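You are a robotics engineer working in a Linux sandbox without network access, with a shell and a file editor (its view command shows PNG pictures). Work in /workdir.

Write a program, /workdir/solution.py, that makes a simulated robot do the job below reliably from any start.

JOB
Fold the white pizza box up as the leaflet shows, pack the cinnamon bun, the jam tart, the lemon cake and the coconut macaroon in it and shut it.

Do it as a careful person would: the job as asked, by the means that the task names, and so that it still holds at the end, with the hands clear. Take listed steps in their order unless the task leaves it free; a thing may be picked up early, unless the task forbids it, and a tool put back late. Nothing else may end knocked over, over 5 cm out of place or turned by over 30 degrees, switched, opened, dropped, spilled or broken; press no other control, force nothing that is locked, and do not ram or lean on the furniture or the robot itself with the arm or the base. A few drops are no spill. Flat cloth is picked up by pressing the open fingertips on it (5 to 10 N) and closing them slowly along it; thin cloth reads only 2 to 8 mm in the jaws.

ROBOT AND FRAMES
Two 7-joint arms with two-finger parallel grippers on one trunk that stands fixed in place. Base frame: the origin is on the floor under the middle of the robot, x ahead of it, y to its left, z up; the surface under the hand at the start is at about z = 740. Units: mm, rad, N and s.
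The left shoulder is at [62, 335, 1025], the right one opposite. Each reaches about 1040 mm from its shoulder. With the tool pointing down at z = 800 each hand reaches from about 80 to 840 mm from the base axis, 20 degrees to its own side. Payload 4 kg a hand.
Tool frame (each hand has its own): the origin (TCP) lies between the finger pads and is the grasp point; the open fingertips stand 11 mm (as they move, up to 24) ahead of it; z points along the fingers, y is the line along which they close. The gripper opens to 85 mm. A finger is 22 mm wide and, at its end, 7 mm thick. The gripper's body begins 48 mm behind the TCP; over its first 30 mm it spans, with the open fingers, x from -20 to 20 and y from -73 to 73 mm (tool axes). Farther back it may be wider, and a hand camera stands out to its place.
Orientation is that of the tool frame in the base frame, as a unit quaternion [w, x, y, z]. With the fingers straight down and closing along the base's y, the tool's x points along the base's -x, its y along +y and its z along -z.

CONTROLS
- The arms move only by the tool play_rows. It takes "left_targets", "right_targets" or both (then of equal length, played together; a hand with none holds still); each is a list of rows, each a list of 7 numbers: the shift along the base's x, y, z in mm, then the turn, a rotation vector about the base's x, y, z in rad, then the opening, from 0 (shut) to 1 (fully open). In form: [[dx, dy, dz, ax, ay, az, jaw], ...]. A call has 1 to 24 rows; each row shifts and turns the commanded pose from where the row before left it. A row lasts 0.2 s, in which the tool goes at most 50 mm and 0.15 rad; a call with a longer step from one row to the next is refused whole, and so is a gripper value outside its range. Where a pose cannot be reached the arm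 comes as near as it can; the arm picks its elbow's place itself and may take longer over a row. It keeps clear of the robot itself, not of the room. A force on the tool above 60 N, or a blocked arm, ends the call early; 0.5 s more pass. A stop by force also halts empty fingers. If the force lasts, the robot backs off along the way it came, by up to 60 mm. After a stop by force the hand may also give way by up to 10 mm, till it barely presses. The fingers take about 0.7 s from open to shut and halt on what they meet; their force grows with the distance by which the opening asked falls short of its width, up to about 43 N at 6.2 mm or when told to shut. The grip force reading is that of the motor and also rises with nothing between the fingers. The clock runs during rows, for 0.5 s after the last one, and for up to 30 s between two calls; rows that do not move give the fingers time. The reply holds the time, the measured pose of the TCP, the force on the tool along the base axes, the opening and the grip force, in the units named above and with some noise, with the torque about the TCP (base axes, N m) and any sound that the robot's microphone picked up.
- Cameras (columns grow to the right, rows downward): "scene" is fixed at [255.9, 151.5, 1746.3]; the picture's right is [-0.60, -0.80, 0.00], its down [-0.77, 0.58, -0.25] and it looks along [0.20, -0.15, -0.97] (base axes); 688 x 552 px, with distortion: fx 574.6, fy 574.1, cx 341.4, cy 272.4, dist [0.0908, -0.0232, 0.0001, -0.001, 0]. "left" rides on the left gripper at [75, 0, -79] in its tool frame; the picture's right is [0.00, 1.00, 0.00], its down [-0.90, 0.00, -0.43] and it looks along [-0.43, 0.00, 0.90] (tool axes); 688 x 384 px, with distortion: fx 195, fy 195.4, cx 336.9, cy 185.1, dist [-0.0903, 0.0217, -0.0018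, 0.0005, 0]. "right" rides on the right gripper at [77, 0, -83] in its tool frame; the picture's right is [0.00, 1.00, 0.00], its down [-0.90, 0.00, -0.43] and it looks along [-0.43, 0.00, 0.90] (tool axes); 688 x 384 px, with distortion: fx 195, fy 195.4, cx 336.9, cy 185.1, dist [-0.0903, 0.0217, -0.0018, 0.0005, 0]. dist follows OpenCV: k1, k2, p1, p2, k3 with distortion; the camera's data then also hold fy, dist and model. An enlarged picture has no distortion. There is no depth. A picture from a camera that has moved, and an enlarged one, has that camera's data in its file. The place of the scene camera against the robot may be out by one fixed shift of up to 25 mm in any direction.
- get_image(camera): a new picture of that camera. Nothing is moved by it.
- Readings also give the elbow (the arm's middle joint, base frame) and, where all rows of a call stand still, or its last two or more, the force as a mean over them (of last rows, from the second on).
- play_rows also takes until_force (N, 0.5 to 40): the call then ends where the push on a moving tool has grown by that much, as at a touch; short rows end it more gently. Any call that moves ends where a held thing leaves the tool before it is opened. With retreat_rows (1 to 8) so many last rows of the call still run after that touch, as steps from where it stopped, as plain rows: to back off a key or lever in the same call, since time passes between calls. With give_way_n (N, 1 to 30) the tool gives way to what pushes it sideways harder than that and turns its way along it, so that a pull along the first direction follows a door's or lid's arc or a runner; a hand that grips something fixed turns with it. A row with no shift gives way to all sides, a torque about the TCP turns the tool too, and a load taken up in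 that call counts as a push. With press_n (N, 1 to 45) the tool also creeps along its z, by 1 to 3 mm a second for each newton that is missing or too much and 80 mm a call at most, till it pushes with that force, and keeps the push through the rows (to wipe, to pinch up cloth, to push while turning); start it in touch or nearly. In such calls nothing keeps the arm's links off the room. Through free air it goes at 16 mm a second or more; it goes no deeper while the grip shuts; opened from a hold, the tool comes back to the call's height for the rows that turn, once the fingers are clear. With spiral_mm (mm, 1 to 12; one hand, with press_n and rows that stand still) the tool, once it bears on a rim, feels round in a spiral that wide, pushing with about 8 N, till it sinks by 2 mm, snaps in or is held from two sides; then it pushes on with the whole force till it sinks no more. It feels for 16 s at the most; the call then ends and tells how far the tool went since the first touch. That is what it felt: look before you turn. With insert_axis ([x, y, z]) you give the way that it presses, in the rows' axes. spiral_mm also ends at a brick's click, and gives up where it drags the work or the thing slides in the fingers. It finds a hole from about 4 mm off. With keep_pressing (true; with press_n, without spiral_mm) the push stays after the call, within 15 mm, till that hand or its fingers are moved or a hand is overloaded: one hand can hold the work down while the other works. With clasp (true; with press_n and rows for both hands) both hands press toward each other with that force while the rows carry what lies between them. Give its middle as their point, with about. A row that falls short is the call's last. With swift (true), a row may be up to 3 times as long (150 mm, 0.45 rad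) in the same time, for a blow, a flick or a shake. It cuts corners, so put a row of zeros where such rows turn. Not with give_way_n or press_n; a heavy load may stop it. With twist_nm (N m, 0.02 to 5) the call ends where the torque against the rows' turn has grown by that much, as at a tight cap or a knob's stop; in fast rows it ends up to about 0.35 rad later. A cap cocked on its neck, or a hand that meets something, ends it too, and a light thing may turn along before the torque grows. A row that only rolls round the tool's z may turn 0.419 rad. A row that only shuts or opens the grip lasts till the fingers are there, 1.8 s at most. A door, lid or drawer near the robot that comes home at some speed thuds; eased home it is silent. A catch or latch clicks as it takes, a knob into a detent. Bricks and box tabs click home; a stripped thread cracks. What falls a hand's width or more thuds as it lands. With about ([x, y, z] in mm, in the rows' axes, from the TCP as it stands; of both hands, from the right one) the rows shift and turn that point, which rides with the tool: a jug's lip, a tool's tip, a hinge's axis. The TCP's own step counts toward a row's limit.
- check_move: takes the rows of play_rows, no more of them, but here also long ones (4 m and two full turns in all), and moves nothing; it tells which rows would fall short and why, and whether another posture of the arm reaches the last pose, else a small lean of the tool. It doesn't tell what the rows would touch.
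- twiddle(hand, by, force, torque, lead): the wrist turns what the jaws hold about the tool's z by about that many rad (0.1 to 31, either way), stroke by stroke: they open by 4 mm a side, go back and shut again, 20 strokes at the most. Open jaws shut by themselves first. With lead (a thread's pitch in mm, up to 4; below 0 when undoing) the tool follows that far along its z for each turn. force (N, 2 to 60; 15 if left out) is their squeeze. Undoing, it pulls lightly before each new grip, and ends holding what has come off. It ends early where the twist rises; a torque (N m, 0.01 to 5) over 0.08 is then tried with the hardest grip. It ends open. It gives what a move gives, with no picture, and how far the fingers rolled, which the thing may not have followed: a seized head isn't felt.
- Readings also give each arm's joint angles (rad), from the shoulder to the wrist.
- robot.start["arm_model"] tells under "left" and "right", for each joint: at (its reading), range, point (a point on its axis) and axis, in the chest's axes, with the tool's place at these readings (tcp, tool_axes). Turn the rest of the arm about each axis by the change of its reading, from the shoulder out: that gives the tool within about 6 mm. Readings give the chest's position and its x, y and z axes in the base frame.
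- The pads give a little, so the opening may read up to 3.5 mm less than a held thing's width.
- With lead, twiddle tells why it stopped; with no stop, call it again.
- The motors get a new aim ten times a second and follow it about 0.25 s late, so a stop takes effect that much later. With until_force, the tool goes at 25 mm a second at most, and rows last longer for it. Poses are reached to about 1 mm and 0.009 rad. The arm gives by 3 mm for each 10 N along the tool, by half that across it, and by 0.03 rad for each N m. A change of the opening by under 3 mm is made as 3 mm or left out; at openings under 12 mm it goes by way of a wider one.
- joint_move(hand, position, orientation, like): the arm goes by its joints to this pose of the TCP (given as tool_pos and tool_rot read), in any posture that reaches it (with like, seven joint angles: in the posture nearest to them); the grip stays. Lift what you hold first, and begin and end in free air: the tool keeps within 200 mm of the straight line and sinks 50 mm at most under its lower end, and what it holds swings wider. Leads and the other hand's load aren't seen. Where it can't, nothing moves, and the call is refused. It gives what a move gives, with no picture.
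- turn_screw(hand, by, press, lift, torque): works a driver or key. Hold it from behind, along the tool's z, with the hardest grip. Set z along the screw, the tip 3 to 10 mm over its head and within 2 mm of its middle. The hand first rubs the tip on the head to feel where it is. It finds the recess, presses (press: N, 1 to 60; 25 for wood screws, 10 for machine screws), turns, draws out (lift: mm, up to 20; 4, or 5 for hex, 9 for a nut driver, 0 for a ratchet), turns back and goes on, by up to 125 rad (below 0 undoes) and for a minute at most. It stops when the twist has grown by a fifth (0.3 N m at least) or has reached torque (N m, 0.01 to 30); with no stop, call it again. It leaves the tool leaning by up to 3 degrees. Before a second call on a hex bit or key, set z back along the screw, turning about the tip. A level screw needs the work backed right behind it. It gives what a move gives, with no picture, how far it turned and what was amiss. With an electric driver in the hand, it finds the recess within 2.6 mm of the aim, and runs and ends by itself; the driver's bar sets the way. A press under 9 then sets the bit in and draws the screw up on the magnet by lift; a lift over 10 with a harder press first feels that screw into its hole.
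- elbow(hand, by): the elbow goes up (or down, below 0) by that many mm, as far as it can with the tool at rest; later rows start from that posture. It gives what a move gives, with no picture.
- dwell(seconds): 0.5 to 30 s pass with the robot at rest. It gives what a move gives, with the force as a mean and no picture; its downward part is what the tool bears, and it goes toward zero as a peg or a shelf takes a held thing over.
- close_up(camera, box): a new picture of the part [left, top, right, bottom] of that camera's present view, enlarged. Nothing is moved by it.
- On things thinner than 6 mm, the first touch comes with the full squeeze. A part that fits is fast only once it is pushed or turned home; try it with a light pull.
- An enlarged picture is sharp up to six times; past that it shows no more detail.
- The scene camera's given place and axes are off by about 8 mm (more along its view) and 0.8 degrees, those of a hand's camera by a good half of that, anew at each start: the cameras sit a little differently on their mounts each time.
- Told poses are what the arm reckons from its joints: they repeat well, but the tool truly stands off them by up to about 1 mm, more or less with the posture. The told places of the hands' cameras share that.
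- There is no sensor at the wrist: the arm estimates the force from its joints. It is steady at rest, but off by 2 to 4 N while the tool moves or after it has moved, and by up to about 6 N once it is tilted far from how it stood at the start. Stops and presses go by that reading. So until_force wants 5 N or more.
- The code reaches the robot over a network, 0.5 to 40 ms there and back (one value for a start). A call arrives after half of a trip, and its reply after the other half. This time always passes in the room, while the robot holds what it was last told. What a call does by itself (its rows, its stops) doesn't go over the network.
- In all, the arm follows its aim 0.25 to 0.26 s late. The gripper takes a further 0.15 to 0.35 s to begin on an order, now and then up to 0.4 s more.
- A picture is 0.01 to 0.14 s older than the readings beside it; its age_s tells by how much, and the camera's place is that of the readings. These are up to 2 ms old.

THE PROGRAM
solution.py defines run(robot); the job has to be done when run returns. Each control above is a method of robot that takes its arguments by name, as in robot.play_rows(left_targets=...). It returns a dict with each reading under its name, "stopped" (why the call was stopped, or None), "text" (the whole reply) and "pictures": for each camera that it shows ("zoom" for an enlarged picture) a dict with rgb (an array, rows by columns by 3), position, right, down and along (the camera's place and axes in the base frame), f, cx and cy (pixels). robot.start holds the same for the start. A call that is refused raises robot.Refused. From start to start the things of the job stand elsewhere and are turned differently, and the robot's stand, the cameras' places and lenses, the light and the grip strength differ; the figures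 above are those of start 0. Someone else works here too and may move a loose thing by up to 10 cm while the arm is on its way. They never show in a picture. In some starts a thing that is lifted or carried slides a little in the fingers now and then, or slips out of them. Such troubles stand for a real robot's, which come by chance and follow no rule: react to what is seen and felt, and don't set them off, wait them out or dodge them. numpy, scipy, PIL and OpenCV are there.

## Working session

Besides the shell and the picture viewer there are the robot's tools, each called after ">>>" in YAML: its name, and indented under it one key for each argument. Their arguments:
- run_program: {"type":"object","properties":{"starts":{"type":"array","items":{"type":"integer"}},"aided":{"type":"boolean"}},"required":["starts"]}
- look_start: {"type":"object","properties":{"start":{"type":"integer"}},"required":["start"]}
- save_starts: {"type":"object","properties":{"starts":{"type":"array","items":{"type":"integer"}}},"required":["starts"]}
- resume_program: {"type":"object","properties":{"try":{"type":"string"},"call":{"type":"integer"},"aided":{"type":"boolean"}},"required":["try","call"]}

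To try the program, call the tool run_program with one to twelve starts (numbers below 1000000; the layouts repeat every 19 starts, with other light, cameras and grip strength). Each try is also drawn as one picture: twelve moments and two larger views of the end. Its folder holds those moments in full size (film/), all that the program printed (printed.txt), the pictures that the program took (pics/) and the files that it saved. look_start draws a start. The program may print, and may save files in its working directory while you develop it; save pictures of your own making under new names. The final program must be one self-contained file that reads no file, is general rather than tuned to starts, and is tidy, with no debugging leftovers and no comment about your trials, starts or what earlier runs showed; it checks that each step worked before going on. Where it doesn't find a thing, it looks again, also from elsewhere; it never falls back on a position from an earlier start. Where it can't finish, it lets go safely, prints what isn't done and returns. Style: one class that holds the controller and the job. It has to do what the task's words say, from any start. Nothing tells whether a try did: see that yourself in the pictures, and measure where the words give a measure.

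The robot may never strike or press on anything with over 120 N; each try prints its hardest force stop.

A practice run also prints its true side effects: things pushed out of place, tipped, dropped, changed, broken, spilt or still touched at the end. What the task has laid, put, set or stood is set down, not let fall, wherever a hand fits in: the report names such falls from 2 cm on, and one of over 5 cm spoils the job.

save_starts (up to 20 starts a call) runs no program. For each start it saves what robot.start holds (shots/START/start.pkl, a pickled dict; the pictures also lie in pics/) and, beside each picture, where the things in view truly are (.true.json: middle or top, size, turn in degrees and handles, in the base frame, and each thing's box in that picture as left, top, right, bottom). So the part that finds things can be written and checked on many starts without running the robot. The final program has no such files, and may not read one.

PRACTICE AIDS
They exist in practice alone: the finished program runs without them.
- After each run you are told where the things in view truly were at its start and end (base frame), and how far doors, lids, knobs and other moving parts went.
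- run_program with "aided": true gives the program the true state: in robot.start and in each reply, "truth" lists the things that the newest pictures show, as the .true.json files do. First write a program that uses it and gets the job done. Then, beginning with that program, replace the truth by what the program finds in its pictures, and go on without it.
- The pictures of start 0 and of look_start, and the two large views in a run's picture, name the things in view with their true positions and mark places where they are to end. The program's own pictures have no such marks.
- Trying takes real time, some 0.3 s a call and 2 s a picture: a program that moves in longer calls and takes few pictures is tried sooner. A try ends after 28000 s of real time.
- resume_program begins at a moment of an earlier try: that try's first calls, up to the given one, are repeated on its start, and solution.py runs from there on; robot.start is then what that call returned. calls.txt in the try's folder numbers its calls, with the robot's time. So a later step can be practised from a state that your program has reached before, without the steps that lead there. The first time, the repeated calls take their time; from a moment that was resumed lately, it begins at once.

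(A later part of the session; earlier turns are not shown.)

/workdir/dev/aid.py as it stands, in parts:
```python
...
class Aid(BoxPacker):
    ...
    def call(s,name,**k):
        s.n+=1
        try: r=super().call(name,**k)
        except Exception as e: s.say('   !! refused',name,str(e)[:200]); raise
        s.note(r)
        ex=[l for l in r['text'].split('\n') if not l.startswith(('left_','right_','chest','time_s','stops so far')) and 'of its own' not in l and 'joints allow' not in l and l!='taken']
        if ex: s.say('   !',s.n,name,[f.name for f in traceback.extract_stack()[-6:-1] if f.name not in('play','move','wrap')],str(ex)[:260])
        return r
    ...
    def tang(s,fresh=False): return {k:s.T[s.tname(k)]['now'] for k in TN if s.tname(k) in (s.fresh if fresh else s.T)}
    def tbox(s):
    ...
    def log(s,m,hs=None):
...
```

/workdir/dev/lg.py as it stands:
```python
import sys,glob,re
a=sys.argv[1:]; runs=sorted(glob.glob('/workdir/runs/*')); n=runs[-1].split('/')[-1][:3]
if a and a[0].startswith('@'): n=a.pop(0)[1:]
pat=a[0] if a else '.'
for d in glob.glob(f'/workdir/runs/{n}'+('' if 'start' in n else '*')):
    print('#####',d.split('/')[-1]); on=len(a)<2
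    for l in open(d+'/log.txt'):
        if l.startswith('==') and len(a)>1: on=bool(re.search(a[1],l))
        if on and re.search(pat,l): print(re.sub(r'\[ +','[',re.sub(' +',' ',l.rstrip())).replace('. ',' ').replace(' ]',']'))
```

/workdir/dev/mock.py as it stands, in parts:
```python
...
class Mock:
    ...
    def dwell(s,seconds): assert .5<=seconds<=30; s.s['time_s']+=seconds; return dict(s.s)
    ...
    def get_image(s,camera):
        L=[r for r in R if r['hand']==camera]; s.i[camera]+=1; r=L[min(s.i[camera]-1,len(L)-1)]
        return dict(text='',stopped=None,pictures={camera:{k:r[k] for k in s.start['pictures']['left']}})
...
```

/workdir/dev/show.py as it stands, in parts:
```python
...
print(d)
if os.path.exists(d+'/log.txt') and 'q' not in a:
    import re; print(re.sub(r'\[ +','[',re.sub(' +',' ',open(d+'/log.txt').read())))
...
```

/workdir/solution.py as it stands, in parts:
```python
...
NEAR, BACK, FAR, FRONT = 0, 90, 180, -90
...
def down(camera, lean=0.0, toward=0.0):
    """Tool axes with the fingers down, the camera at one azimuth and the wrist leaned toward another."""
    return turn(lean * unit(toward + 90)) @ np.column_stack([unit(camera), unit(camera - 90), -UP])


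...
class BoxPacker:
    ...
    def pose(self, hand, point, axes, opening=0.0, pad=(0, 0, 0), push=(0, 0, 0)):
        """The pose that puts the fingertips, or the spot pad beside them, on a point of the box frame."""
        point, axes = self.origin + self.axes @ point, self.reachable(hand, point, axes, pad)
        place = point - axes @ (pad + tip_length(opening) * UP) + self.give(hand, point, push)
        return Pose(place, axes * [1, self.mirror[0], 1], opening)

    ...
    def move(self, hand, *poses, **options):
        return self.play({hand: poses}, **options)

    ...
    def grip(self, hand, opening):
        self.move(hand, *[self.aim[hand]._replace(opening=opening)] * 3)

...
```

```bash
cd /workdir && cat src/p3_eye.py
```

```text
    # ---------------------------------------------------------------- cameras

    def picture(self, hand, part=None):
        """A view from the hand's camera once the arm has come to rest, or a close-up of a part of it."""
        time.sleep(0.3)
        if part:
            picture = self.call('close_up', camera=hand, box=part)['pictures']['zoom']
        else:
            picture = self.call('get_image', camera=hand)['pictures'][hand]
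        return self.view_of(hand, picture, {each: self.measured(each) for each in SHOULDER})

    def zoomed(self, view, point):
        """A close-up of the surroundings of a point in a view just taken."""
        half = np.array([110, 80]) * np.clip(170 / np.linalg.norm(point - view['position']), 0.52, 1)
        middle = self.project(view, point).clip(half, np.array(view['rgb'].shape[1::-1]) - half)
        return self.picture(view['hand'], [int(edge) for edge in (*middle - half, *middle + half)])

    @staticmethod
    def view_of(hand, picture, tools):
        """A picture with what is needed to measure in it; balls stand for the hands that hide things."""
        balls = []
        for each, (place, axes, opening) in tools.items():
            half, tip = opening / 2, tip_length(opening)
            finger = ((half + 4, 6, 14), (half + 8, 26, 16), (half + 17, 49, 20), (half / 2 + 12, 70, 24),
                      (half / 2 + 38, 70, 22), (52, 89, 20))
            own = [(0, side * y, tip - back, radius) for y, back, radius in finger for side in (1, -1)]
            if each != hand:
                own += [(0, 0, z, 54) for z in range(-90, -340, -40)] + [(80, 0, -100, 32)]
            balls += [(place + axes @ ball[:3], ball[3]) for ball in own]
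        rgb = cv2.GaussianBlur(picture['rgb'].astype(np.float32), (0, 0), 0.7)
        frame = np.column_stack([picture[axis] for axis in ('right', 'down', 'along')])
        return {'dist': np.zeros(5), 'fy': picture['f'], **picture,
                'hand': hand, 'tool': tools[hand][1], 'balls': balls, 'rgb': rgb, 'frame': frame}

    def camera(self, view):
        """Place and axes of a view's camera, corrected for how it sits on its mount."""
        shift, spin = self.mount[view['hand']].reshape(2, 3) @ view['tool'].T
        return view['position'] + shift, turn(spin) @ view['frame']

    def project(self, view, points):
        place, frame = self.camera(view)
        seen = (points - place) @ frame
        depth = np.maximum(seen[..., 2], 0.3 * np.linalg.norm(seen, axis=-1))
        x, y = seen[..., 0] / depth, seen[..., 1] / depth
        k1, k2, p1, p2, k3 = view['dist']
        r2 = x * x + y * y
        scale = 1 + r2 * (k1 + r2 * (k2 + r2 * k3))
        return np.stack([view['cx'] + view['f'] * (x * scale + 2 * p1 * x * y + p2 * (r2 + 2 * x * x)),
                         view['cy'] + view['fy'] * (y * scale + 2 * p2 * x * y + p1 * (r2 + 2 * y * y))], -1)

    def in_sight(self, view, points):
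        """Which points lie in the picture and are hidden by neither hand."""
        place, frame = self.camera(view)
        pixels = self.project(view, points)
        distance = np.linalg.norm(points - place, axis=-1)
        ray = (points - place) / distance[..., None]
        shown = (ray @ frame[:, 2] > 0.35) & (pixels > 4).all(-1)
        shown &= (pixels < np.array(view['rgb'].shape[1::-1]) - 5).all(-1)
        for middle, radius in view['balls']:
            along = ray @ (middle - place)
            shown &= (along < 0) | (along > distance) | (np.sum((middle - place) ** 2) - along ** 2 > radius ** 2)
        return shown

    def panel_places(self):
        """Rotations and shifts that take the panels from the flat blank to the base frame."""
        rotations, shifts = map(np.array, zip(*folded(self.angles).values()))
        return self.axes @ rotations, self.origin + shifts @ self.axes.T

    def outline(self, *names):
        """The corners of panels, in the box frame."""
        places = folded(self.angles)
        return np.array([places[name][0] @ (x, y, CARD / 2) + places[name][1]
                         for name in names for x, y in PANELS[name].outline])

    def edges(self, view):
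        """The edge spots on the faces turned to the camera, their outward directions and normals, and which show."""
        rotations, shifts = self.panel_places()
        own = rotations[EDGE_PANEL]
        points = np.einsum('nij,nj->ni', own, EDGE_PLACE) + shifts[EDGE_PANEL]
        outs, normals = np.einsum('nij,nj->ni', own, EDGE_OUT), own[:, :, 2]
        sight = (view['position'] - points) / np.linalg.norm(view['position'] - points, axis=1, keepdims=True)
        facing = np.sum(normals * sight, 1)
        bent = np.sum(normals * rotations[EDGE_MATE, :, 2], 1) < 0.8
        plain = (EDGE_MATE == EDGE_PANEL) | bent & ~(EDGE_CREASE & (facing > 0))
        plain &= abs(np.sum(np.cross(normals, outs) * sight, 1)) < 0.95
        return points + CARD / 2 * np.sign(facing)[:, None] * normals, outs, normals, plain

    def edges_shown(self, view):
        """The edge spots that a view should show, and how."""
        points, outs, normals, plain = self.edges(view)
        eye = self.camera(view)[0]
        numbers = np.flatnonzero(self.in_sight(view, points) & plain)
        for number, (panel, rotation, shift) in enumerate(zip(PANELS.values(), *self.panel_places())):
            start = (points[numbers] - shift) @ rotation - UP * CARD / 2
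            end = (eye - shift) @ rotation - UP * CARD / 2
            part = start[:, 2] / (start[:, 2] - end[2] + 1e-9)
            crossing = inside(panel.outline, start + (end - start) * part[:, None])
            numbers = numbers[~(crossing & (part > 0) & (part < 1) & (EDGE_PANEL[numbers] != number))]
        points, outs, normals = points[numbers], outs[numbers], normals[numbers]
        pixels = self.project(view, points)
        along = self.project(view, points + np.cross(normals, outs)) - pixels
        across = along[:, ::-1] * [1, -1] / (np.linalg.norm(along, axis=1, keepdims=True) + 1e-9)
        across *= np.sign(np.sum((self.project(view, points + outs) - pixels) * across, 1, keepdims=True))
        sight = eye - points
        cut = ~EDGE_CREASE[numbers]
        fluted = cut & (view['f'] * CARD * np.sum(outs * sight, 1) > 1.2 * np.sum(sight ** 2, 1))
        return Edges(numbers, pixels, along, across, fluted, fluted | cut & (normals[:, 2] > 0.95))

    @staticmethod
    def steps(view, edges, span):
        """Offsets across each edge, and by what share of its brightness the picture changes at each."""
        offsets = np.arange(-span - 1, span + 1.1, 0.5)
        line = edges.pixels[:, None] + offsets[:, None] * edges.across[:, None]
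        along = edges.along * np.where(edges.fluted, 2, 0.7)[:, None]
        beside = np.array([sample(view['rgb'], line + aside * along[:, None]) for aside in range(-3, 4)])
        profile = np.where(edges.fluted[:, None], np.sort(beside[..., 2], 0)[:2].mean(0), beside[..., 0].mean(0))
        light = ndimage.maximum_filter1d(profile, 9, axis=1)[:, 2:-2]
        fall = (profile[:, :-4] - profile[:, 4:]) / (light + 20)
        return offsets[2:-2], np.where(edges.darkens[:, None], fall, abs(fall))

    def match(self, view, span):
        """Looks for each shown edge spot within span pixels: the spots, their offsets and their weights."""
        edges = self.edges_shown(view)
        if not len(edges.numbers):
            return edges, np.zeros(0), np.zeros(0)
        offsets, fall = self.steps(view, edges, span)
        best = np.argmax(fall * (1 - 0.5 * (offsets / span) ** 2), 1).clip(1, len(offsets) - 2)
        around = (best[:, None] + np.arange(-3, 4)).clip(0, len(offsets) - 1)
        peak = np.take_along_axis(fall, around, 1)
        share = np.maximum(peak - 0.6 * peak.max(1, keepdims=True), 1e-9)
        offset = np.sum(share * offsets[around], 1) / share.sum(1)
        return edges, offset, np.clip(peak[:, 3] / 0.05 - 0.8, 0, 1) * (abs(offset) < span - 0.6)

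    def agreement(self, view):
        """For each edge spot that a view should show, how well it does, from 0 to 1."""
        _, offset, weight = self.match(view, 3)
        return weight * np.clip(2.2 - abs(offset), 0, 1)

    def fit(self, views, loose=(), mounts=False, spans=(10, 6, 4, 3)):
        """Fits the box's place, its bent or loose creases and maybe the camera mounts to the edges in the views."""
        hands = list(SHOULDER) if mounts else []
        creases = [name for name, angle in self.angles.items() if abs(angle) > 3 or name in loose]
        first = np.concatenate([self.box, [self.angles[name] for name in creases], *[self.mount[h] for h in hands]])
        leeway = np.array([3, 3, 1] + [3 if name in loose else 0.4 for name in creases]
                          + ([4] * 3 + [0.6] * 3) * len(hands))

        def take(values):
            self.box = values[:3].copy()
            self.angles.update(zip(creases, values[3:]))
            self.mount.update(zip(hands, values[3 + len(creases):].reshape(-1, 6).copy()))

        def misses(values):
            take(values)
            return np.concatenate([
                np.sum((self.project(view, self.edges(view)[0][edges.numbers]) - edges.pixels) * edges.across, 1)
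                - offset for view, (edges, offset, _) in zip(views, matches)])

        values = first.copy()
        for span in spans:
            matches = [self.match(view, span) for view in views]
            weight = np.concatenate([match[2] for match in matches])
            miss = misses(values)
            slopes = np.column_stack([(misses(values + nudge) - miss) / 1e-4 for nudge in 1e-4 * np.eye(len(values))])
            weight *= abs(slopes).max(1, initial=0) < 100
            change = np.zeros(len(values))
            for width in np.geomspace(span, 1.0, 8):
                trust = weight / (1 + ((miss + slopes @ change) / width) ** 2) ** 2
                change = np.linalg.solve((slopes.T * trust) @ slopes + np.diag(leeway ** -2.0),
                                         (first - values) / leeway ** 2 - (slopes.T * trust) @ miss)
            values = values + change
            take(values)

    def search(self, views, low, high, yaws):
        """Sets the box where, between two corners of the table, the views show the most of its level edges."""
        self.box = np.zeros(3)
        points, outs, normals, plain = self.edges({'position': 1e4 * UP})
        along = np.cross(outs, normals)
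        level = (abs(along[:, 2]) < 0.2) & plain
        level &= EDGE_CREASE | (np.arange(len(level)) % 2 == 0)
        ground, rim = (level & (abs(points[:, 2] - TABLE - height) < 5) for height in (CARD, 50))
        layers = []
        for height, power, chosen, ways in ((CARD, 1, ground & ~EDGE_CREASE & (normals[:, 2] > 0.95), -outs),
                                            (CARD, 2, ground & EDGE_CREASE, np.cross(along, UP)),
                                            (50, 2, rim, np.cross(along, UP))):
            if chosen.any():
                field = self.edge_field(views, level_grid(np.subtract(low, 340), np.add(high, 340), 2, height), power)
                layers.append((field, power, points[chosen, :2] @ (1, 1j), ways[chosen, :2] @ (1, 1j)))
        rows, columns = (np.subtract(high, low) // 4).astype(int)
        best = -np.inf
        for yaw in yaws:
            spin = np.exp(1j * np.radians(yaw))
            score = np.zeros((rows, columns), np.complex64)
            for field, power, spots, ways in layers:
                for cell, way in zip((spots * spin / 4 + 85.5 + 85.5j).tolist(), (ways * spin).conj().tolist()):
                    i, j = int(cell.real), int(cell.imag)
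                    score += way ** power * field[i:i + rows, j:j + columns]
            if score.real.max() > best:
                best = score.real.max()
                self.box = np.array([*(low + 4.0 * np.array(np.unravel_index(score.real.argmax(), score.shape))), yaw])

    def edge_field(self, views, grid, power):
        """Where the views show edges on a level grid: the way to the brighter side, as a complex number's power."""
        field, count = 0, 0
        for view in views:
            shown = self.in_sight(view, grid[::2, ::2])
            shade = cv2.GaussianBlur(np.log(sample(view['rgb'], self.project(view, grid))[..., 0] + 20), (0, 0), 1)
            rise = np.gradient(shade, axis=0) + 1j * np.gradient(shade, axis=1)
            rise = np.exp(1j * power * np.angle(rise)) * np.clip(abs(rise) / 0.04 - 0.6, 0, 1)
            rise = cv2.GaussianBlur(np.dstack([rise.real, rise.imag]), (0, 0), 1.5)[::2, ::2] @ (1, 1j)
            field, count = field + rise * shown, count + shown
        return (field / np.maximum(count, 1)).astype(np.complex64)

    def chart(self, views):
        """Maps how far each spot of the table is from its edge and from other things, and what lies on the blank."""
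        grid = level_grid(CHART_LOW, CHART_HIGH, CHART_PITCH, 0)
        covered = np.any([inside(panel.outline, (grid - self.origin) @ self.axes) for panel in PANELS.values()], 0)
        bare, seen, plain = np.zeros((3, *covered.shape), bool)
        for view in views:
            ray = view['position'] - grid
            shown = self.in_sight(view, grid) & (ray[..., 2] > 0.45 * np.linalg.norm(ray, axis=-1))
            card = shown & ndimage.binary_erosion(covered, iterations=3)
            if card.sum() > 100:
                colour = np.log(sample(cv2.GaussianBlur(view['rgb'], (0, 0), 1.2), self.project(view, grid)) + 5)
                red, green, blue = np.moveaxis(colour - np.median(colour[card], 0), -1, 0)
                bare |= shown & (2 * green - red - blue > 0.09) & (green - red > 0.01) & (green > -1.2)
                plain |= shown & (red > -1.6) & (np.hypot(red - green, green - blue) < 0.4)
                seen |= shown & (red > -1.6)
        bare = ndimage.binary_closing(ndimage.binary_opening(bare, iterations=2), iterations=2)
        labels = ndimage.label(bare)[0]
        around = ndimage.binary_dilation(covered, iterations=4)
        bare = np.isin(labels, np.flatnonzero(np.bincount(labels[around & bare]) > 40))
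        table = np.zeros(bare.shape, np.uint8)
        cv2.fillConvexPoly(table, cv2.convexHull(np.argwhere(bare)[:, ::-1].astype(np.int32)), 1)
        free = ndimage.binary_closing(bare | covered, iterations=3) & (table > 0)
        labels = ndimage.label(ndimage.binary_opening(seen & ~plain & (table > 0), iterations=2))[0]
        things = (labels > 0) & (np.bincount(labels.ravel())[labels] > 300)
        if (things & around).any():
            distance = CHART_PITCH * ndimage.distance_transform_edt(~(things & around))
            free &= distance > 35
            unfit = ndimage.binary_dilation(around, iterations=2) | ~ndimage.binary_erosion(things, iterations=4)
            self.burden = grid[np.unravel_index(np.argmin(distance + 1e3 * unfit), distance.shape)]
        self.room = CHART_PITCH * (ndimage.distance_transform_edt(free) - ndimage.distance_transform_edt(~free))
```

```bash
cd /workdir && cat > dev/probe.py <<'E'
import numpy as np
def run(robot):
    r=robot.dwell(seconds=.5)
    for k in ('left_tool_pos','left_tool_rot','left_force','left_opening','left_finger_force','right_tool_pos','right_force'): print(k,r[k])
    T={}
    for c in ('scene','left','right'):
        for t in robot.get_image(camera=c).get('truth',[]): T[t['name']]=t
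    b=T.get('white pizza box'); print(b and (b['centre'],b['yaw'],b['tilt']))
    print({k[16:]:t['now'] for k,t in T.items() if 'now' in t and k.startswith('white')})
E
cp dev/probe.py solution.py
```

```text
(no output)
```

>>> resume_program:
  try: "084_start2008"
  call: 235
  aided: true

```text
start 2008: the program ran to its end; ended at 432 s after 4 calls; force stops 0; side effects: cake box is still touched; cake box front is still touched; cake box inner is still touched; picture: runs/085_start2008/film.png
truly, at the start (base frame, mm): white pizza box middle [550.0, -164.0, 741.0], turned -172.0 degrees; cinnamon bun middle [370.0, 208.0, 759.0], turned -26.0 degrees; white pizza box inside top [550.0, -166.0, 743.0], turned -172.0 degrees; jam tart middle [445.0, 170.0, 759.0], turned 54.0 degrees; lemon cake middle [408.0, 283.0, 760.0], turned 134.0 degrees; coconut macaroon middle [483.0, 246.0, 761.0], turned -146.0 degrees; small cake board middle [426.0, 227.0, 744.0], turned 154.0 degrees; white pizza box right side middle [450.0, -178.0, 741.0], turned to -0.0 degrees (shut 90.0, open 0.0); white pizza box right front ear middle [435.0, -72.0, 741.0], turned to -0.0 degrees (shut 90.0, open 0.0); white pizza box right back ear middle [465.0, -283.0, 741.0], turned to 0.0 degrees (shut 90.0, open 0.0); white pizza box front wall middle [535.0, -59.0, 741.0], turned to -0.0 degrees (shut 90.0, open 0.0); white pizza box wall top middle [531.0, -31.0, 741.0], turned to -0.0 degrees (shut 90.0, open 0.0); white pizza box back wall middle [565.0, -269.0, 741.0], turned to -0.0 degrees (shut 90.0, open 0.0); white pizza box inner wall middle [527.0, -4.0, 741.0], turned to 0.0 degrees (shut 90.0, open 0.0); white pizza box left side middle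 [650.0, -150.0, 741.0], turned to -0.0 degrees (shut 90.0, open 0.0); white pizza box right lid wing middle [490.0, -385.0, 741.0], turned to 0.0 degrees (shut 90.0, open 0.0)
truly, at the end (base frame, mm): white pizza box middle [491.0, -122.0, 741.0], turned 180.0 degrees; cinnamon bun middle [370.0, 208.0, 759.0], turned -26.0 degrees; white pizza box inside top [491.0, -124.0, 743.0], turned 180.0 degrees; jam tart middle [445.0, 170.0, 759.0], turned 54.0 degrees; lemon cake middle [408.0, 283.0, 760.0], turned 134.0 degrees; coconut macaroon middle [483.0, 246.0, 761.0], turned -146.0 degrees; white pizza box wall top middle [491.0, -43.0, 790.0], turned to 95.7 degrees (shut 90.0, open 0.0); white pizza box inner wall middle [491.0, -55.0, 767.0], turned to 63.9 degrees (shut 90.0, open 0.0); white pizza box front wall middle [491.0, -40.0, 766.0], turned to 88.8 degrees (shut 90.0, open 0.0); white pizza box left back ear middle [540.0, -197.0, 766.0], turned to 97.2 degrees (shut 90.0, open 0.0); white pizza box right back ear middle [443.0, -202.0, 765.0], turned to 87.2 degrees (shut 90.0, open 0.0); white pizza box back wall middle [491.0, -228.0, 742.0], turned to 0.2 degrees (shut 90.0, open 0.0); white pizza box right side middle [415.0, -122.0, 766.0], turned to 91.5 degrees (shut 90.0, open 0.0); white pizza box left side middle [568.0, -122.0, 766.0], turned to 90.4 degrees (shut 90.0, open 0.0); white pizza box lid middle [491.0, -329.0, 742.0], turned to -0.2 degrees (shut 90.0, open 0.0); white pizza box right lid wing middle [400.0, -332.0, 742.0], turned to 0.0 degrees (shut 90.0, open 0.0)
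truly, parts that move: white pizza box right side turns from 90 (shut) to 0 (open) degrees: -0 at the start, -0 to 160.6 on the way, 91.5 at the end; white pizza box right front ear turns from 90 (shut) to 0 (open) degrees: -0 at the start, -77.7 to 150.2 on the way, 89.6 at the end; white pizza box right back ear turns from 90 (shut) to 0 (open) degrees: 0 at the start, -77.7 to 162.3 on the way, 87.2 at the end; white pizza box front wall turns from 90 (shut) to 0 (open) degrees: -0 at the start, -0 to 91 on the way, 88.8 at the end; white pizza box wall top turns from 90 (shut) to 0 (open) degrees: -0 at the start, -1.5 to 98.3 on the way, 95.7 at the end; white pizza box back wall turns from 90 (shut) to 0 (open) degrees: -0 at the start, -0 to 2.7 on the way, 0.2 at the end; white pizza box inner wall turns from 90 (shut) to 0 (open) degrees: 0 at the start, 0 to 63.9 on the way, 63.9 at the end; white pizza box left side turns from 90 (shut) to 0 (open) degrees: -0 at the start, -0 to 159.6 on the way, 90.4 at the end
left_tool_pos [491.4, -48.8, 782.9]
left_tool_rot [0.011, 1.0, -0.001, 0.005]
left_force [0.9, -7.2, 11.3]
left_opening 20.9
left_finger_force 25.5
right_tool_pos [490.2, -163.2, 768.8]
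right_force [0.0, 1.2, 31.5]
([491.0, -122.0, 741.0], 180.0, 0)
{'wall top': 95.7, 'inner wall': 63.9, 'front wall': 88.8, 'left front ear': 89.6, 'right front ear': 89.6, 'left back ear': 97.2, 'right back ear': 87.2, 'back wall': 0.2, 'right side': 91.5, 'left side': 90.4, 'lid': -0.2, 'right lid wing': 0.0}
```

```bash
cd /workdir && for d in runs/07[0-9]_* runs/08[0-2]_*; do [ -f $d/log.txt ] && grep -H -E "deep|squeezed|cage" $d/log.txt | sed 's/runs\///; s/\/log.txt//; s/  */ /g' | cut -c1-150; done | tail -120
```

```text
071_start73:264 deep l[ -0.6 -74.1 18.5] P[ -1 8 -15] w22.4/9.8 box(2.4,-1.3,1.0) IW59
071_start73:267 squeezed l[ -0.8 -75.7 18.4] P[ 0 4 -15] w20.4/34.6 box(2.4,-1.5,1.0) FW89 WT94 IW67
071_start73:269 cage l[-43.4 -81.4 13.6] P[-2 5 -6] w9.5/14.5 box(2.2,-1.4,1.0) WT72 IW108
072_start18:257 deep r[ -1.6 -71.4 19. ] P[ -2 -2 -20] w22.4/11.1 box(0.2,0.3,-0.2) 
072_start18:260 squeezed r[ -1.7 -72.9 19. ] P[ -2 -7 -18] w20.1/38.9 box(0.0,0.2,-0.1) FW89 WT93 IW68
072_start18:262 cage r[-42.8 -78.9 13.3] P[-5 1 -6] w9.5/17.8 box(-1.4,-1.1,0.6) WT71 IW109
072_start45:223 deep l[ -2.1 -72.8 18. ] P[ 0 2 -8] w22.1/4.1 box(-0.2,0.1,-0.0) IW60
072_start45:226 squeezed l[ -2.2 -73.6 17.9] P[-1 -3 -7] w20.4/24.1 box(-0.2,0.1,-0.0) FW89 WT92 IW68
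072_start45:228 cage l[-43.8 -75.6 14.4] P[-2 -2 -4] w16.3/22.7 box(-0.2,-0.0,-0.1) WT77 IW92
072_start45:230 cage l[-44.5 -76.9 24.2] P[-2 -1 -1] w13.9/19.5 box(-0.2,-0.1,-0.1) WT75 IW95
072_start45:258 deep l[ -0.4 -73.8 11.4] P[0 0 0] w20.4/0.0 box(-0.2,0.0,0.2) 
072_start45:261 squeezed l[ -0.4 -78.8 11.6] P[-2 -1 0] w9.6/5.0 box(-0.4,0.0,0.3) WT80
072_start45:263 cage l[-46.1 -79.3 12.8] P[ 1 -3 0] w9.6/17.7 box(-0.4,-0.1,0.3) 
072_start72:229 deep l[ -0.8 -71.6 19.8] P[ 0 2 -12] w22.0/6.0 box(-0.4,0.5,-0.0) IW58
072_start72:232 squeezed l[ -0.8 -73. 19.7] P[ 1 -3 -9] w20.3/24.6 box(-0.3,0.5,0.0) WT96 IW64
072_start72:234 cage l[-40.8 -73.6 14.7] P[-4 -1 -3] w18.8/28.4 box(-0.6,0.2,-0.0) WT84 IW81
072_start72:236 cage l[-44.7 -76.1 23.5] P[-1 -2 -1] w14.8/23.5 box(-0.6,0.2,-0.0) WT78 IW91
072_start72:250 deep l[ -2.8 -72. 16.9] P[ 0 2 -7] w19.9/3.5 box(-0.1,1.5,-0.1) WT88 fFE90
072_start72:253 squeezed l[ -2.9 -75.3 16.9] P[ 1 1 -6] w13.7/27.3 box(-0.1,1.4,-0.1) WT72 IW101
072_start72:255 cage l[-46.1 -77.3 13.1] P[ 0 -3 -2] w9.1/18.1 box(-0.1,1.3,-0.1) IW109
072_start76:226 deep l[ -1.4 -71.5 18.3] P[ 1 1 -13] w22.3/5.6 box(0.6,0.3,0.1) IW59
072_start76:229 squeezed l[ -1.5 -73.1 18.2] P[ 0 -3 -9] w19.9/27.4 box(0.6,0.2,0.1) WT92 IW69
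072_start76:231 cage l[-43.3 -77.6 15.1] P[-4 -1 -7] w10.8/14.2 box(0.3,-0.0,-0.2) WT70 IW108
072_start78:283 deep l[ -2.2 -73.4 21.4] P[ -3 1 -16] w21.1/9.1 box(1.5,-0.1,0.2) IW59
072_start78:286 squeezed l[ -2.7 -74.9 21. ] P[ -1 -1 -15] w19.2/35.4 box(1.5,-0.3,0.2) FW89 WT93 IW68
072_start78:288 cage l[-42. -79.4 13.1] P[-5 1 -4] w9.2/19.2 box(0.9,-0.8,-0.1) WT71 IW109
072_start84:243 deep l[ -0.8 -71.3 19.5] P[ 0 6 -6] w22.1/5.9 box(-0.6,0.5,0.2) IW58
072_start84:246 squeezed l[ -0.9 -72.7 19.3] P[ 2 -2 -3] w20.5/26.0 box(-0.6,0.5,0.2) FW89 WT95 IW65
072_start84:248 cage l[-41.3 -73.7 15.3] P[-6 -1 -1] w18.9/28.4 box(-0.7,0.2,0.1) WT84 IW81
072_start84:250 cage l[-44.7 -76. 24.1] P[-1 -3 4] w15.4/22.2 box(-0.8,-0.0,0.1) WT79 IW90 nS89
072_start84:261 deep l[ -1.9 -72.4 18.1] P[ 1 4 -5] w20.8/5.0 box(-0.8,0.1,-0.0) WT89 IW72
072_start84:264 squeezed l[ -1.9 -75. 17.9] P[ 1 1 -3] w16.3/27.8 box(-0.7,0.1,0.1) FW89 WT79 IW89
072_start84:266 cage l[-45.8 -78.2 13.9] P[-1 -2 2] w9.3/11.9 box(-1.0,0.2,-0.0) WT71 IW109
072_start88:223 deep l[ -1.5 -70.8 18.5] P[ -3 3 -11] w22.3/10.9 box(1.0,0.8,0.2) 
072_start88:226 squeezed l[ -1.6 -72.6 18.4] P[ -2 -2 -11] w20.3/28.0 box(1.0,0.9,0.2) WT93 IW68
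072_start88:228 cage l[-43.1 -75.7 13.2] P[-2 -1 -3] w13.7/22.0 box(1.1,0.7,0.1) WT72 IW102
072_start94:224 deep r[ -0.5 -71.1 17.2] P[ -2 -2 -16] w22.9/10.2 box(0.5,0.5,0.6) IW59
072_start94:227 squeezed r[ -0.7 -73.4 17.3] P[ -3 -5 -15] w19.5/29.7 box(0.5,0.5,0.6) FW89 WT88 IW75
072_start94:229 cage r[-41.7 -77.9 11.4] P[-4 -1 -2] w9.6/12.6 box(-1.1,-0.1,0.9) WT71 IW109
078_start1007:218 deep l[ -0.6 -62.4 35.3] P[ -4 -6 -29] w47.9/27.6 box(-0.9,-0.3,-0.4) WT4 IW88 nS76 nFE102 fS78 fFE90
078_start1007:221 squeezed l[ -0.5 -71.6 24.7] P[ 0 -6 -14] w47.6/31.7 box(-1.0,-0.5,-0.3) FW76 WT11 IW101 nS85 nFE91 fS84 fFE87
078_start1007:223 cage l[-28.7 -73.2 13.2] P[-18 -5 -1] w47.2/26.7 box(-18.4,-4.3,-6.9) FW79 WT3 IW121 nS90 nFE89 fS90 fFE89
078_start1007:225 cage l[-29.5 -72.7 16.9] P[-13 -9 10] w46.9/26.5 box(-19.1,-3.8,-7.3 tilt1) 
078_start1007:248 deep l[ -1.9 -73.6 20.5] P[ -4 1 -10] w19.2/6.4 box(-1.5,-0.3,-0.3) WT28 IW131
078_start1007:251 squeezed l[ -2.1 -77.8 15. ] P[ 1 -1 -3] w10.8/10.7 box(-1.4,-0.4,-0.2) WT54 IW123
078_start1007:253 cage l[-43.6 -78. 11.8] P[ 0 -3 0] w9.4/14.1 box(-1.4,-0.4,-0.2) WT57 nS89
078_start1010:240 deep l[ -3.5 -72. 19.5] P[ -1 2 -15] w21.9/8.3 box(0.1,-0.0,0.1) IW58
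078_start1010:243 squeezed l[ -3.5 -73.6 19.5] P[ 0 -2 -14] w20.1/36.0 box(0.2,-0.2,0.1) WT93 IW68
078_start1010:245 cage l[-43.9 -78. 14.8] P[-5 1 -7] w10.5/17.2 box(-0.1,-0.4,-0.3) WT70 IW109
078_start1015:220 deep l[ -0.4 -71.8 19.5] P[ -2 3 -12] w21.6/6.8 box(-0.1,0.6,0.2) IW59
078_start1015:223 squeezed l[ -0.4 -73.2 19.4] P[ 0 -4 -9] w20.1/28.6 box(-0.1,0.7,0.1) FW89 WT93 IW68
078_start1015:225 cage l[-41.3 -75.2 14.5] P[-5 0 -4] w15.6/26.3 box(-0.7,0.1,-0.2) WT76 IW95
078_start1015:227 cage l[-44.1 -78.3 23.4] P[-3 1 -2] w9.9/16.3 box(-0.7,0.1,-0.2) WT70 IW109
078_start1016:231 deep l[ -3.9 -71.9 19.9] P[ -2 0 -14] w21.6/7.3 box(0.1,0.6,0.1) IW58
078_start1016:234 squeezed l[ -3.9 -73.4 19.3] P[ 0 -3 -13] w20.0/37.3 box(0.1,0.6,-0.1) WT94 IW66
078_start1016:236 cage l[-43.1 -78.2 12.8] P[-7 1 -5] w9.6/13.7 box(-0.3,0.3,-0.3) WT72 IW109
082_start1003:296 deep l[ -3.4 -73. 18.8] P[ -1 6 -14] w22.3/8.1 box(0.1,-1.2,0.1) IW58
082_start1003:299 squeezed l[ -3.6 -74.2 18.7] P[ 0 1 -12] w20.5/25.8 box(0.1,-1.3,0.0) WT95 IW65
082_start1003:301 cage l[-42.2 -75.5 12.4] P[-5 1 -3] w18.9/27.6 box(-0.1,-1.3,-0.0) WT82 IW84
082_start1003:303 cage l[-46.5 -79.7 21. ] P[1 1 0] w9.2/14.6 box(-0.2,-1.3,-0.1) WT70 IW110
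082_start1006:233 deep r[ -1.6 -71.8 19.1] P[ -3 0 -16] w21.8/7.5 box(0.1,0.0,-0.1) IW58
082_start1006:236 squeezed r[ -1.6 -74.9 19.5] P[ -2 -3 -12] w17.6/32.3 box(0.1,-0.4,0.0) FW89 WT83 IW82
082_start1006:238 cage r[-44.4 -79.1 14.1] P[-4 1 -3] w9.4/17.1 box(-0.7,-1.3,0.2) WT71 IW109
082_start1007:232 deep l[ -1.8 -72. 18.7] P[ -1 2 -10] w22.4/8.9 box(-0.7,-0.4,0.0) IW58
082_start1007:235 squeezed l[ -1.9 -73.8 19.1] P[ 0 -2 -10] w19.9/30.0 box(-0.7,-0.4,0.0) FW89 WT93 IW68
082_start1007:237 cage l[-41.8 -75.6 13.6] P[-6 -2 -3] w16.1/26.1 box(-0.9,-0.5,-0.2) WT76 IW94
082_start1007:239 cage l[-45.3 -78.5 22.9] P[ 2 2 -1] w9.4/14.8 box(-0.9,-0.5,-0.2) WT70 IW110
082_start1015:248 deep l[ -1.9 -72.3 19.7] P[ -2 3 -11] w21.3/6.7 box(0.8,0.8,-0.0) IW61
082_start1015:251 squeezed l[ -1.7 -73.8 19.4] P[ 0 -3 -8] w19.2/27.9 box(0.7,0.3,-0.0) WT91 IW71
082_start1015:253 cage l[-42.5 -77.2 15.4] P[-4 0 -5] w13.5/22.7 box(0.2,-0.7,-0.4) WT72 IW102
082_start1015:255 cage l[-44.7 -79.3 23.9] P[ 0 -2 0] w9.6/18.2 box(0.1,-1.1,-0.4) WT70 IW110
082_start1016:239 deep l[ -1.3 -72.2 19.4] P[ -3 2 -13] w22.0/7.1 box(-0.5,0.1,0.0) IW58
082_start1016:242 squeezed l[ -0.9 -73.6 19.5] P[ -2 -2 -13] w19.6/36.2 box(-0.5,0.3,0.1) WT93 IW68
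082_start1016:244 cage l[-41. -78.2 12.7] P[-6 1 -5] w9.2/14.7 box(-0.5,0.0,-0.2) WT72 IW108
082_start84:260 deep l[ -0.5 -71.7 19.8] P[ -1 1 -10] w22.1/6.7 box(-0.1,0.1,0.2) IW58 nFE91
082_start84:263 squeezed l[ -0.5 -73.2 19.7] P[ 1 -4 -8] w20.5/25.5 box(-0.1,0.0,0.2) FW89 WT96 IW64 nFE90 fFE90
082_start84:265 cage l[-41.8 -75.1 14.3] P[-7 2 -1] w16.6/26.9 box(-0.7,-0.4,-0.0) WT77 IW92 nS88
082_start84:267 cage l[-44.5 -78.2 22.8] P[-4 2 2] w9.9/14.4 box(-0.6,-0.3,-0.0) WT70 IW109
```

```bash
cd /workdir && cat > dev/e2.py <<'E'
def run(robot):
    s=Aid(robot)
    s.call('get_image',camera='scene')
    s.box=np.array([0,0,0.]); s.angles.update(s.tang()); s.box=s.tbox()
    s.holder,s.held_at='right',30
    s.log('start')
    def at(x,z): return s.pose(s.fore,(x,-78.4,z),down(FAR),24)
    s.aim['left']=at(-45,24)._replace(opening=6)
    last=at(-45,24)
    for z in (13,24,13,24):
        s.move('left',last,last,last); s.log('open',['left'])
        last=at(-45,z); s.move('left',last,step=10)
        s.grip('left',6); s.log('cage',['left'])
        if s.state['left_opening']<13: break
E
cat src/p[0-6]*.py dev/aid.py dev/e2.py > solution.py
```

```text
(no output)
```

>>> resume_program:
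  try: "084_start2008"
  call: 239
  aided: true

```text
start 2008: the program ran to its end; ended at 444 s after 4 calls; force stops 0; side effects: cake box is still touched; cake box front is still touched; cake box inner is still touched; picture: runs/086_start2008/film.png
truly, at the start (base frame, mm): white pizza box middle [550.0, -164.0, 741.0], turned -172.0 degrees; cinnamon bun middle [370.0, 208.0, 759.0], turned -26.0 degrees; white pizza box inside top [550.0, -166.0, 743.0], turned -172.0 degrees; jam tart middle [445.0, 170.0, 759.0], turned 54.0 degrees; lemon cake middle [408.0, 283.0, 760.0], turned 134.0 degrees; coconut macaroon middle [483.0, 246.0, 761.0], turned -146.0 degrees; small cake board middle [426.0, 227.0, 744.0], turned 154.0 degrees; white pizza box right side middle [450.0, -178.0, 741.0], turned to -0.0 degrees (shut 90.0, open 0.0); white pizza box right front ear middle [435.0, -72.0, 741.0], turned to -0.0 degrees (shut 90.0, open 0.0); white pizza box right back ear middle [465.0, -283.0, 741.0], turned to 0.0 degrees (shut 90.0, open 0.0); white pizza box front wall middle [535.0, -59.0, 741.0], turned to -0.0 degrees (shut 90.0, open 0.0); white pizza box wall top middle [531.0, -31.0, 741.0], turned to -0.0 degrees (shut 90.0, open 0.0); white pizza box back wall middle [565.0, -269.0, 741.0], turned to -0.0 degrees (shut 90.0, open 0.0); white pizza box inner wall middle [527.0, -4.0, 741.0], turned to 0.0 degrees (shut 90.0, open 0.0); white pizza box left side middle [650.0, -150.0, 741.0], turned to -0.0 degrees (shut 90.0, open 0.0); white pizza box right lid wing middle [490.0, -385.0, 741.0], turned to 0.0 degrees (shut 90.0, open 0.0)
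truly, at the end (base frame, mm): white pizza box middle [492.0, -122.0, 741.0], turned 180.0 degrees; cinnamon bun middle [370.0, 208.0, 759.0], turned -26.0 degrees; white pizza box inside top [492.0, -123.0, 743.0], turned 180.0 degrees; jam tart middle [445.0, 170.0, 759.0], turned 54.0 degrees; lemon cake middle [408.0, 283.0, 760.0], turned 134.0 degrees; coconut macaroon middle [483.0, 246.0, 761.0], turned -146.0 degrees; white pizza box left front ear middle [539.0, -44.0, 766.0], turned to 89.6 degrees (shut 90.0, open 0.0); white pizza box inner wall middle [492.0, -47.0, 768.0], turned to 109.2 degrees (shut 90.0, open 0.0); white pizza box front wall middle [492.0, -40.0, 766.0], turned to 89.9 degrees (shut 90.0, open 0.0); white pizza box wall top middle [492.0, -44.0, 792.0], turned to 71.0 degrees (shut 90.0, open 0.0); white pizza box left back ear middle [540.0, -197.0, 766.0], turned to 97.2 degrees (shut 90.0, open 0.0); white pizza box right back ear middle [443.0, -201.0, 765.0], turned to 87.2 degrees (shut 90.0, open 0.0); white pizza box back wall middle [491.0, -228.0, 742.0], turned to 0.2 degrees (shut 90.0, open 0.0); white pizza box right side middle [416.0, -121.0, 766.0], turned to 91.5 degrees (shut 90.0, open 0.0); white pizza box left side middle [568.0, -122.0, 766.0], turned to 90.4 degrees (shut 90.0, open 0.0); white pizza box lid middle [491.0, -329.0, 742.0], turned to -0.3 degrees (shut 90.0, open 0.0)
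truly, parts that move: white pizza box right side turns from 90 (shut) to 0 (open) degrees: -0 at the start, -0 to 91.5 on the way, 91.5 at the end; white pizza box right front ear turns from 90 (shut) to 0 (open) degrees: -0 at the start, -0 to -0 on the way, -0 at the end; white pizza box right back ear turns from 90 (shut) to 0 (open) degrees: 0 at the start, 0 to 87.2 on the way, 87.2 at the end; white pizza box front wall turns from 90 (shut) to 0 (open) degrees: -0 at the start, -0 to 89.9 on the way, 89.9 at the end; white pizza box wall top turns from 90 (shut) to 0 (open) degrees: -0 at the start, -0 to 96.2 on the way, 71 at the end; white pizza box back wall turns from 90 (shut) to 0 (open) degrees: -0 at the start, -0 to 0.2 on the way, 0.2 at the end; white pizza box inner wall turns from 90 (shut) to 0 (open) degrees: 0 at the start, 0 to 109.2 on the way, 109.2 at the end; white pizza box left side turns from 90 (shut) to 0 (open) degrees: -0 at the start, -0 to 90.4 on the way, 90.4 at the end
```

```bash
cd /workdir && cp dev/final_083.py solution.py; python3 dev/lg.py
```

```text
##### 086_start2008
1 start l[-41.9 -75.9 21.9] P[1 -4 -2] w14.1/23.2 r[0.5 31.4 6.7] P[0 2 -31] box(0.0,0.0,0.0) FW89 WT74 IW96 nS92 nBE87 fS90 fFE90 fBE97
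2 open l[-41.9 -75.9 21.9] P[1 0 -2] w24.4/0.0 box(-0.0,0.1,-0.0) WT72 IW101
4 cage l[-42.1 -77.9 11.3] P[0 -4 -3] w9.2/10.3 box(-0.0,0.1,-0.0) IW109
```

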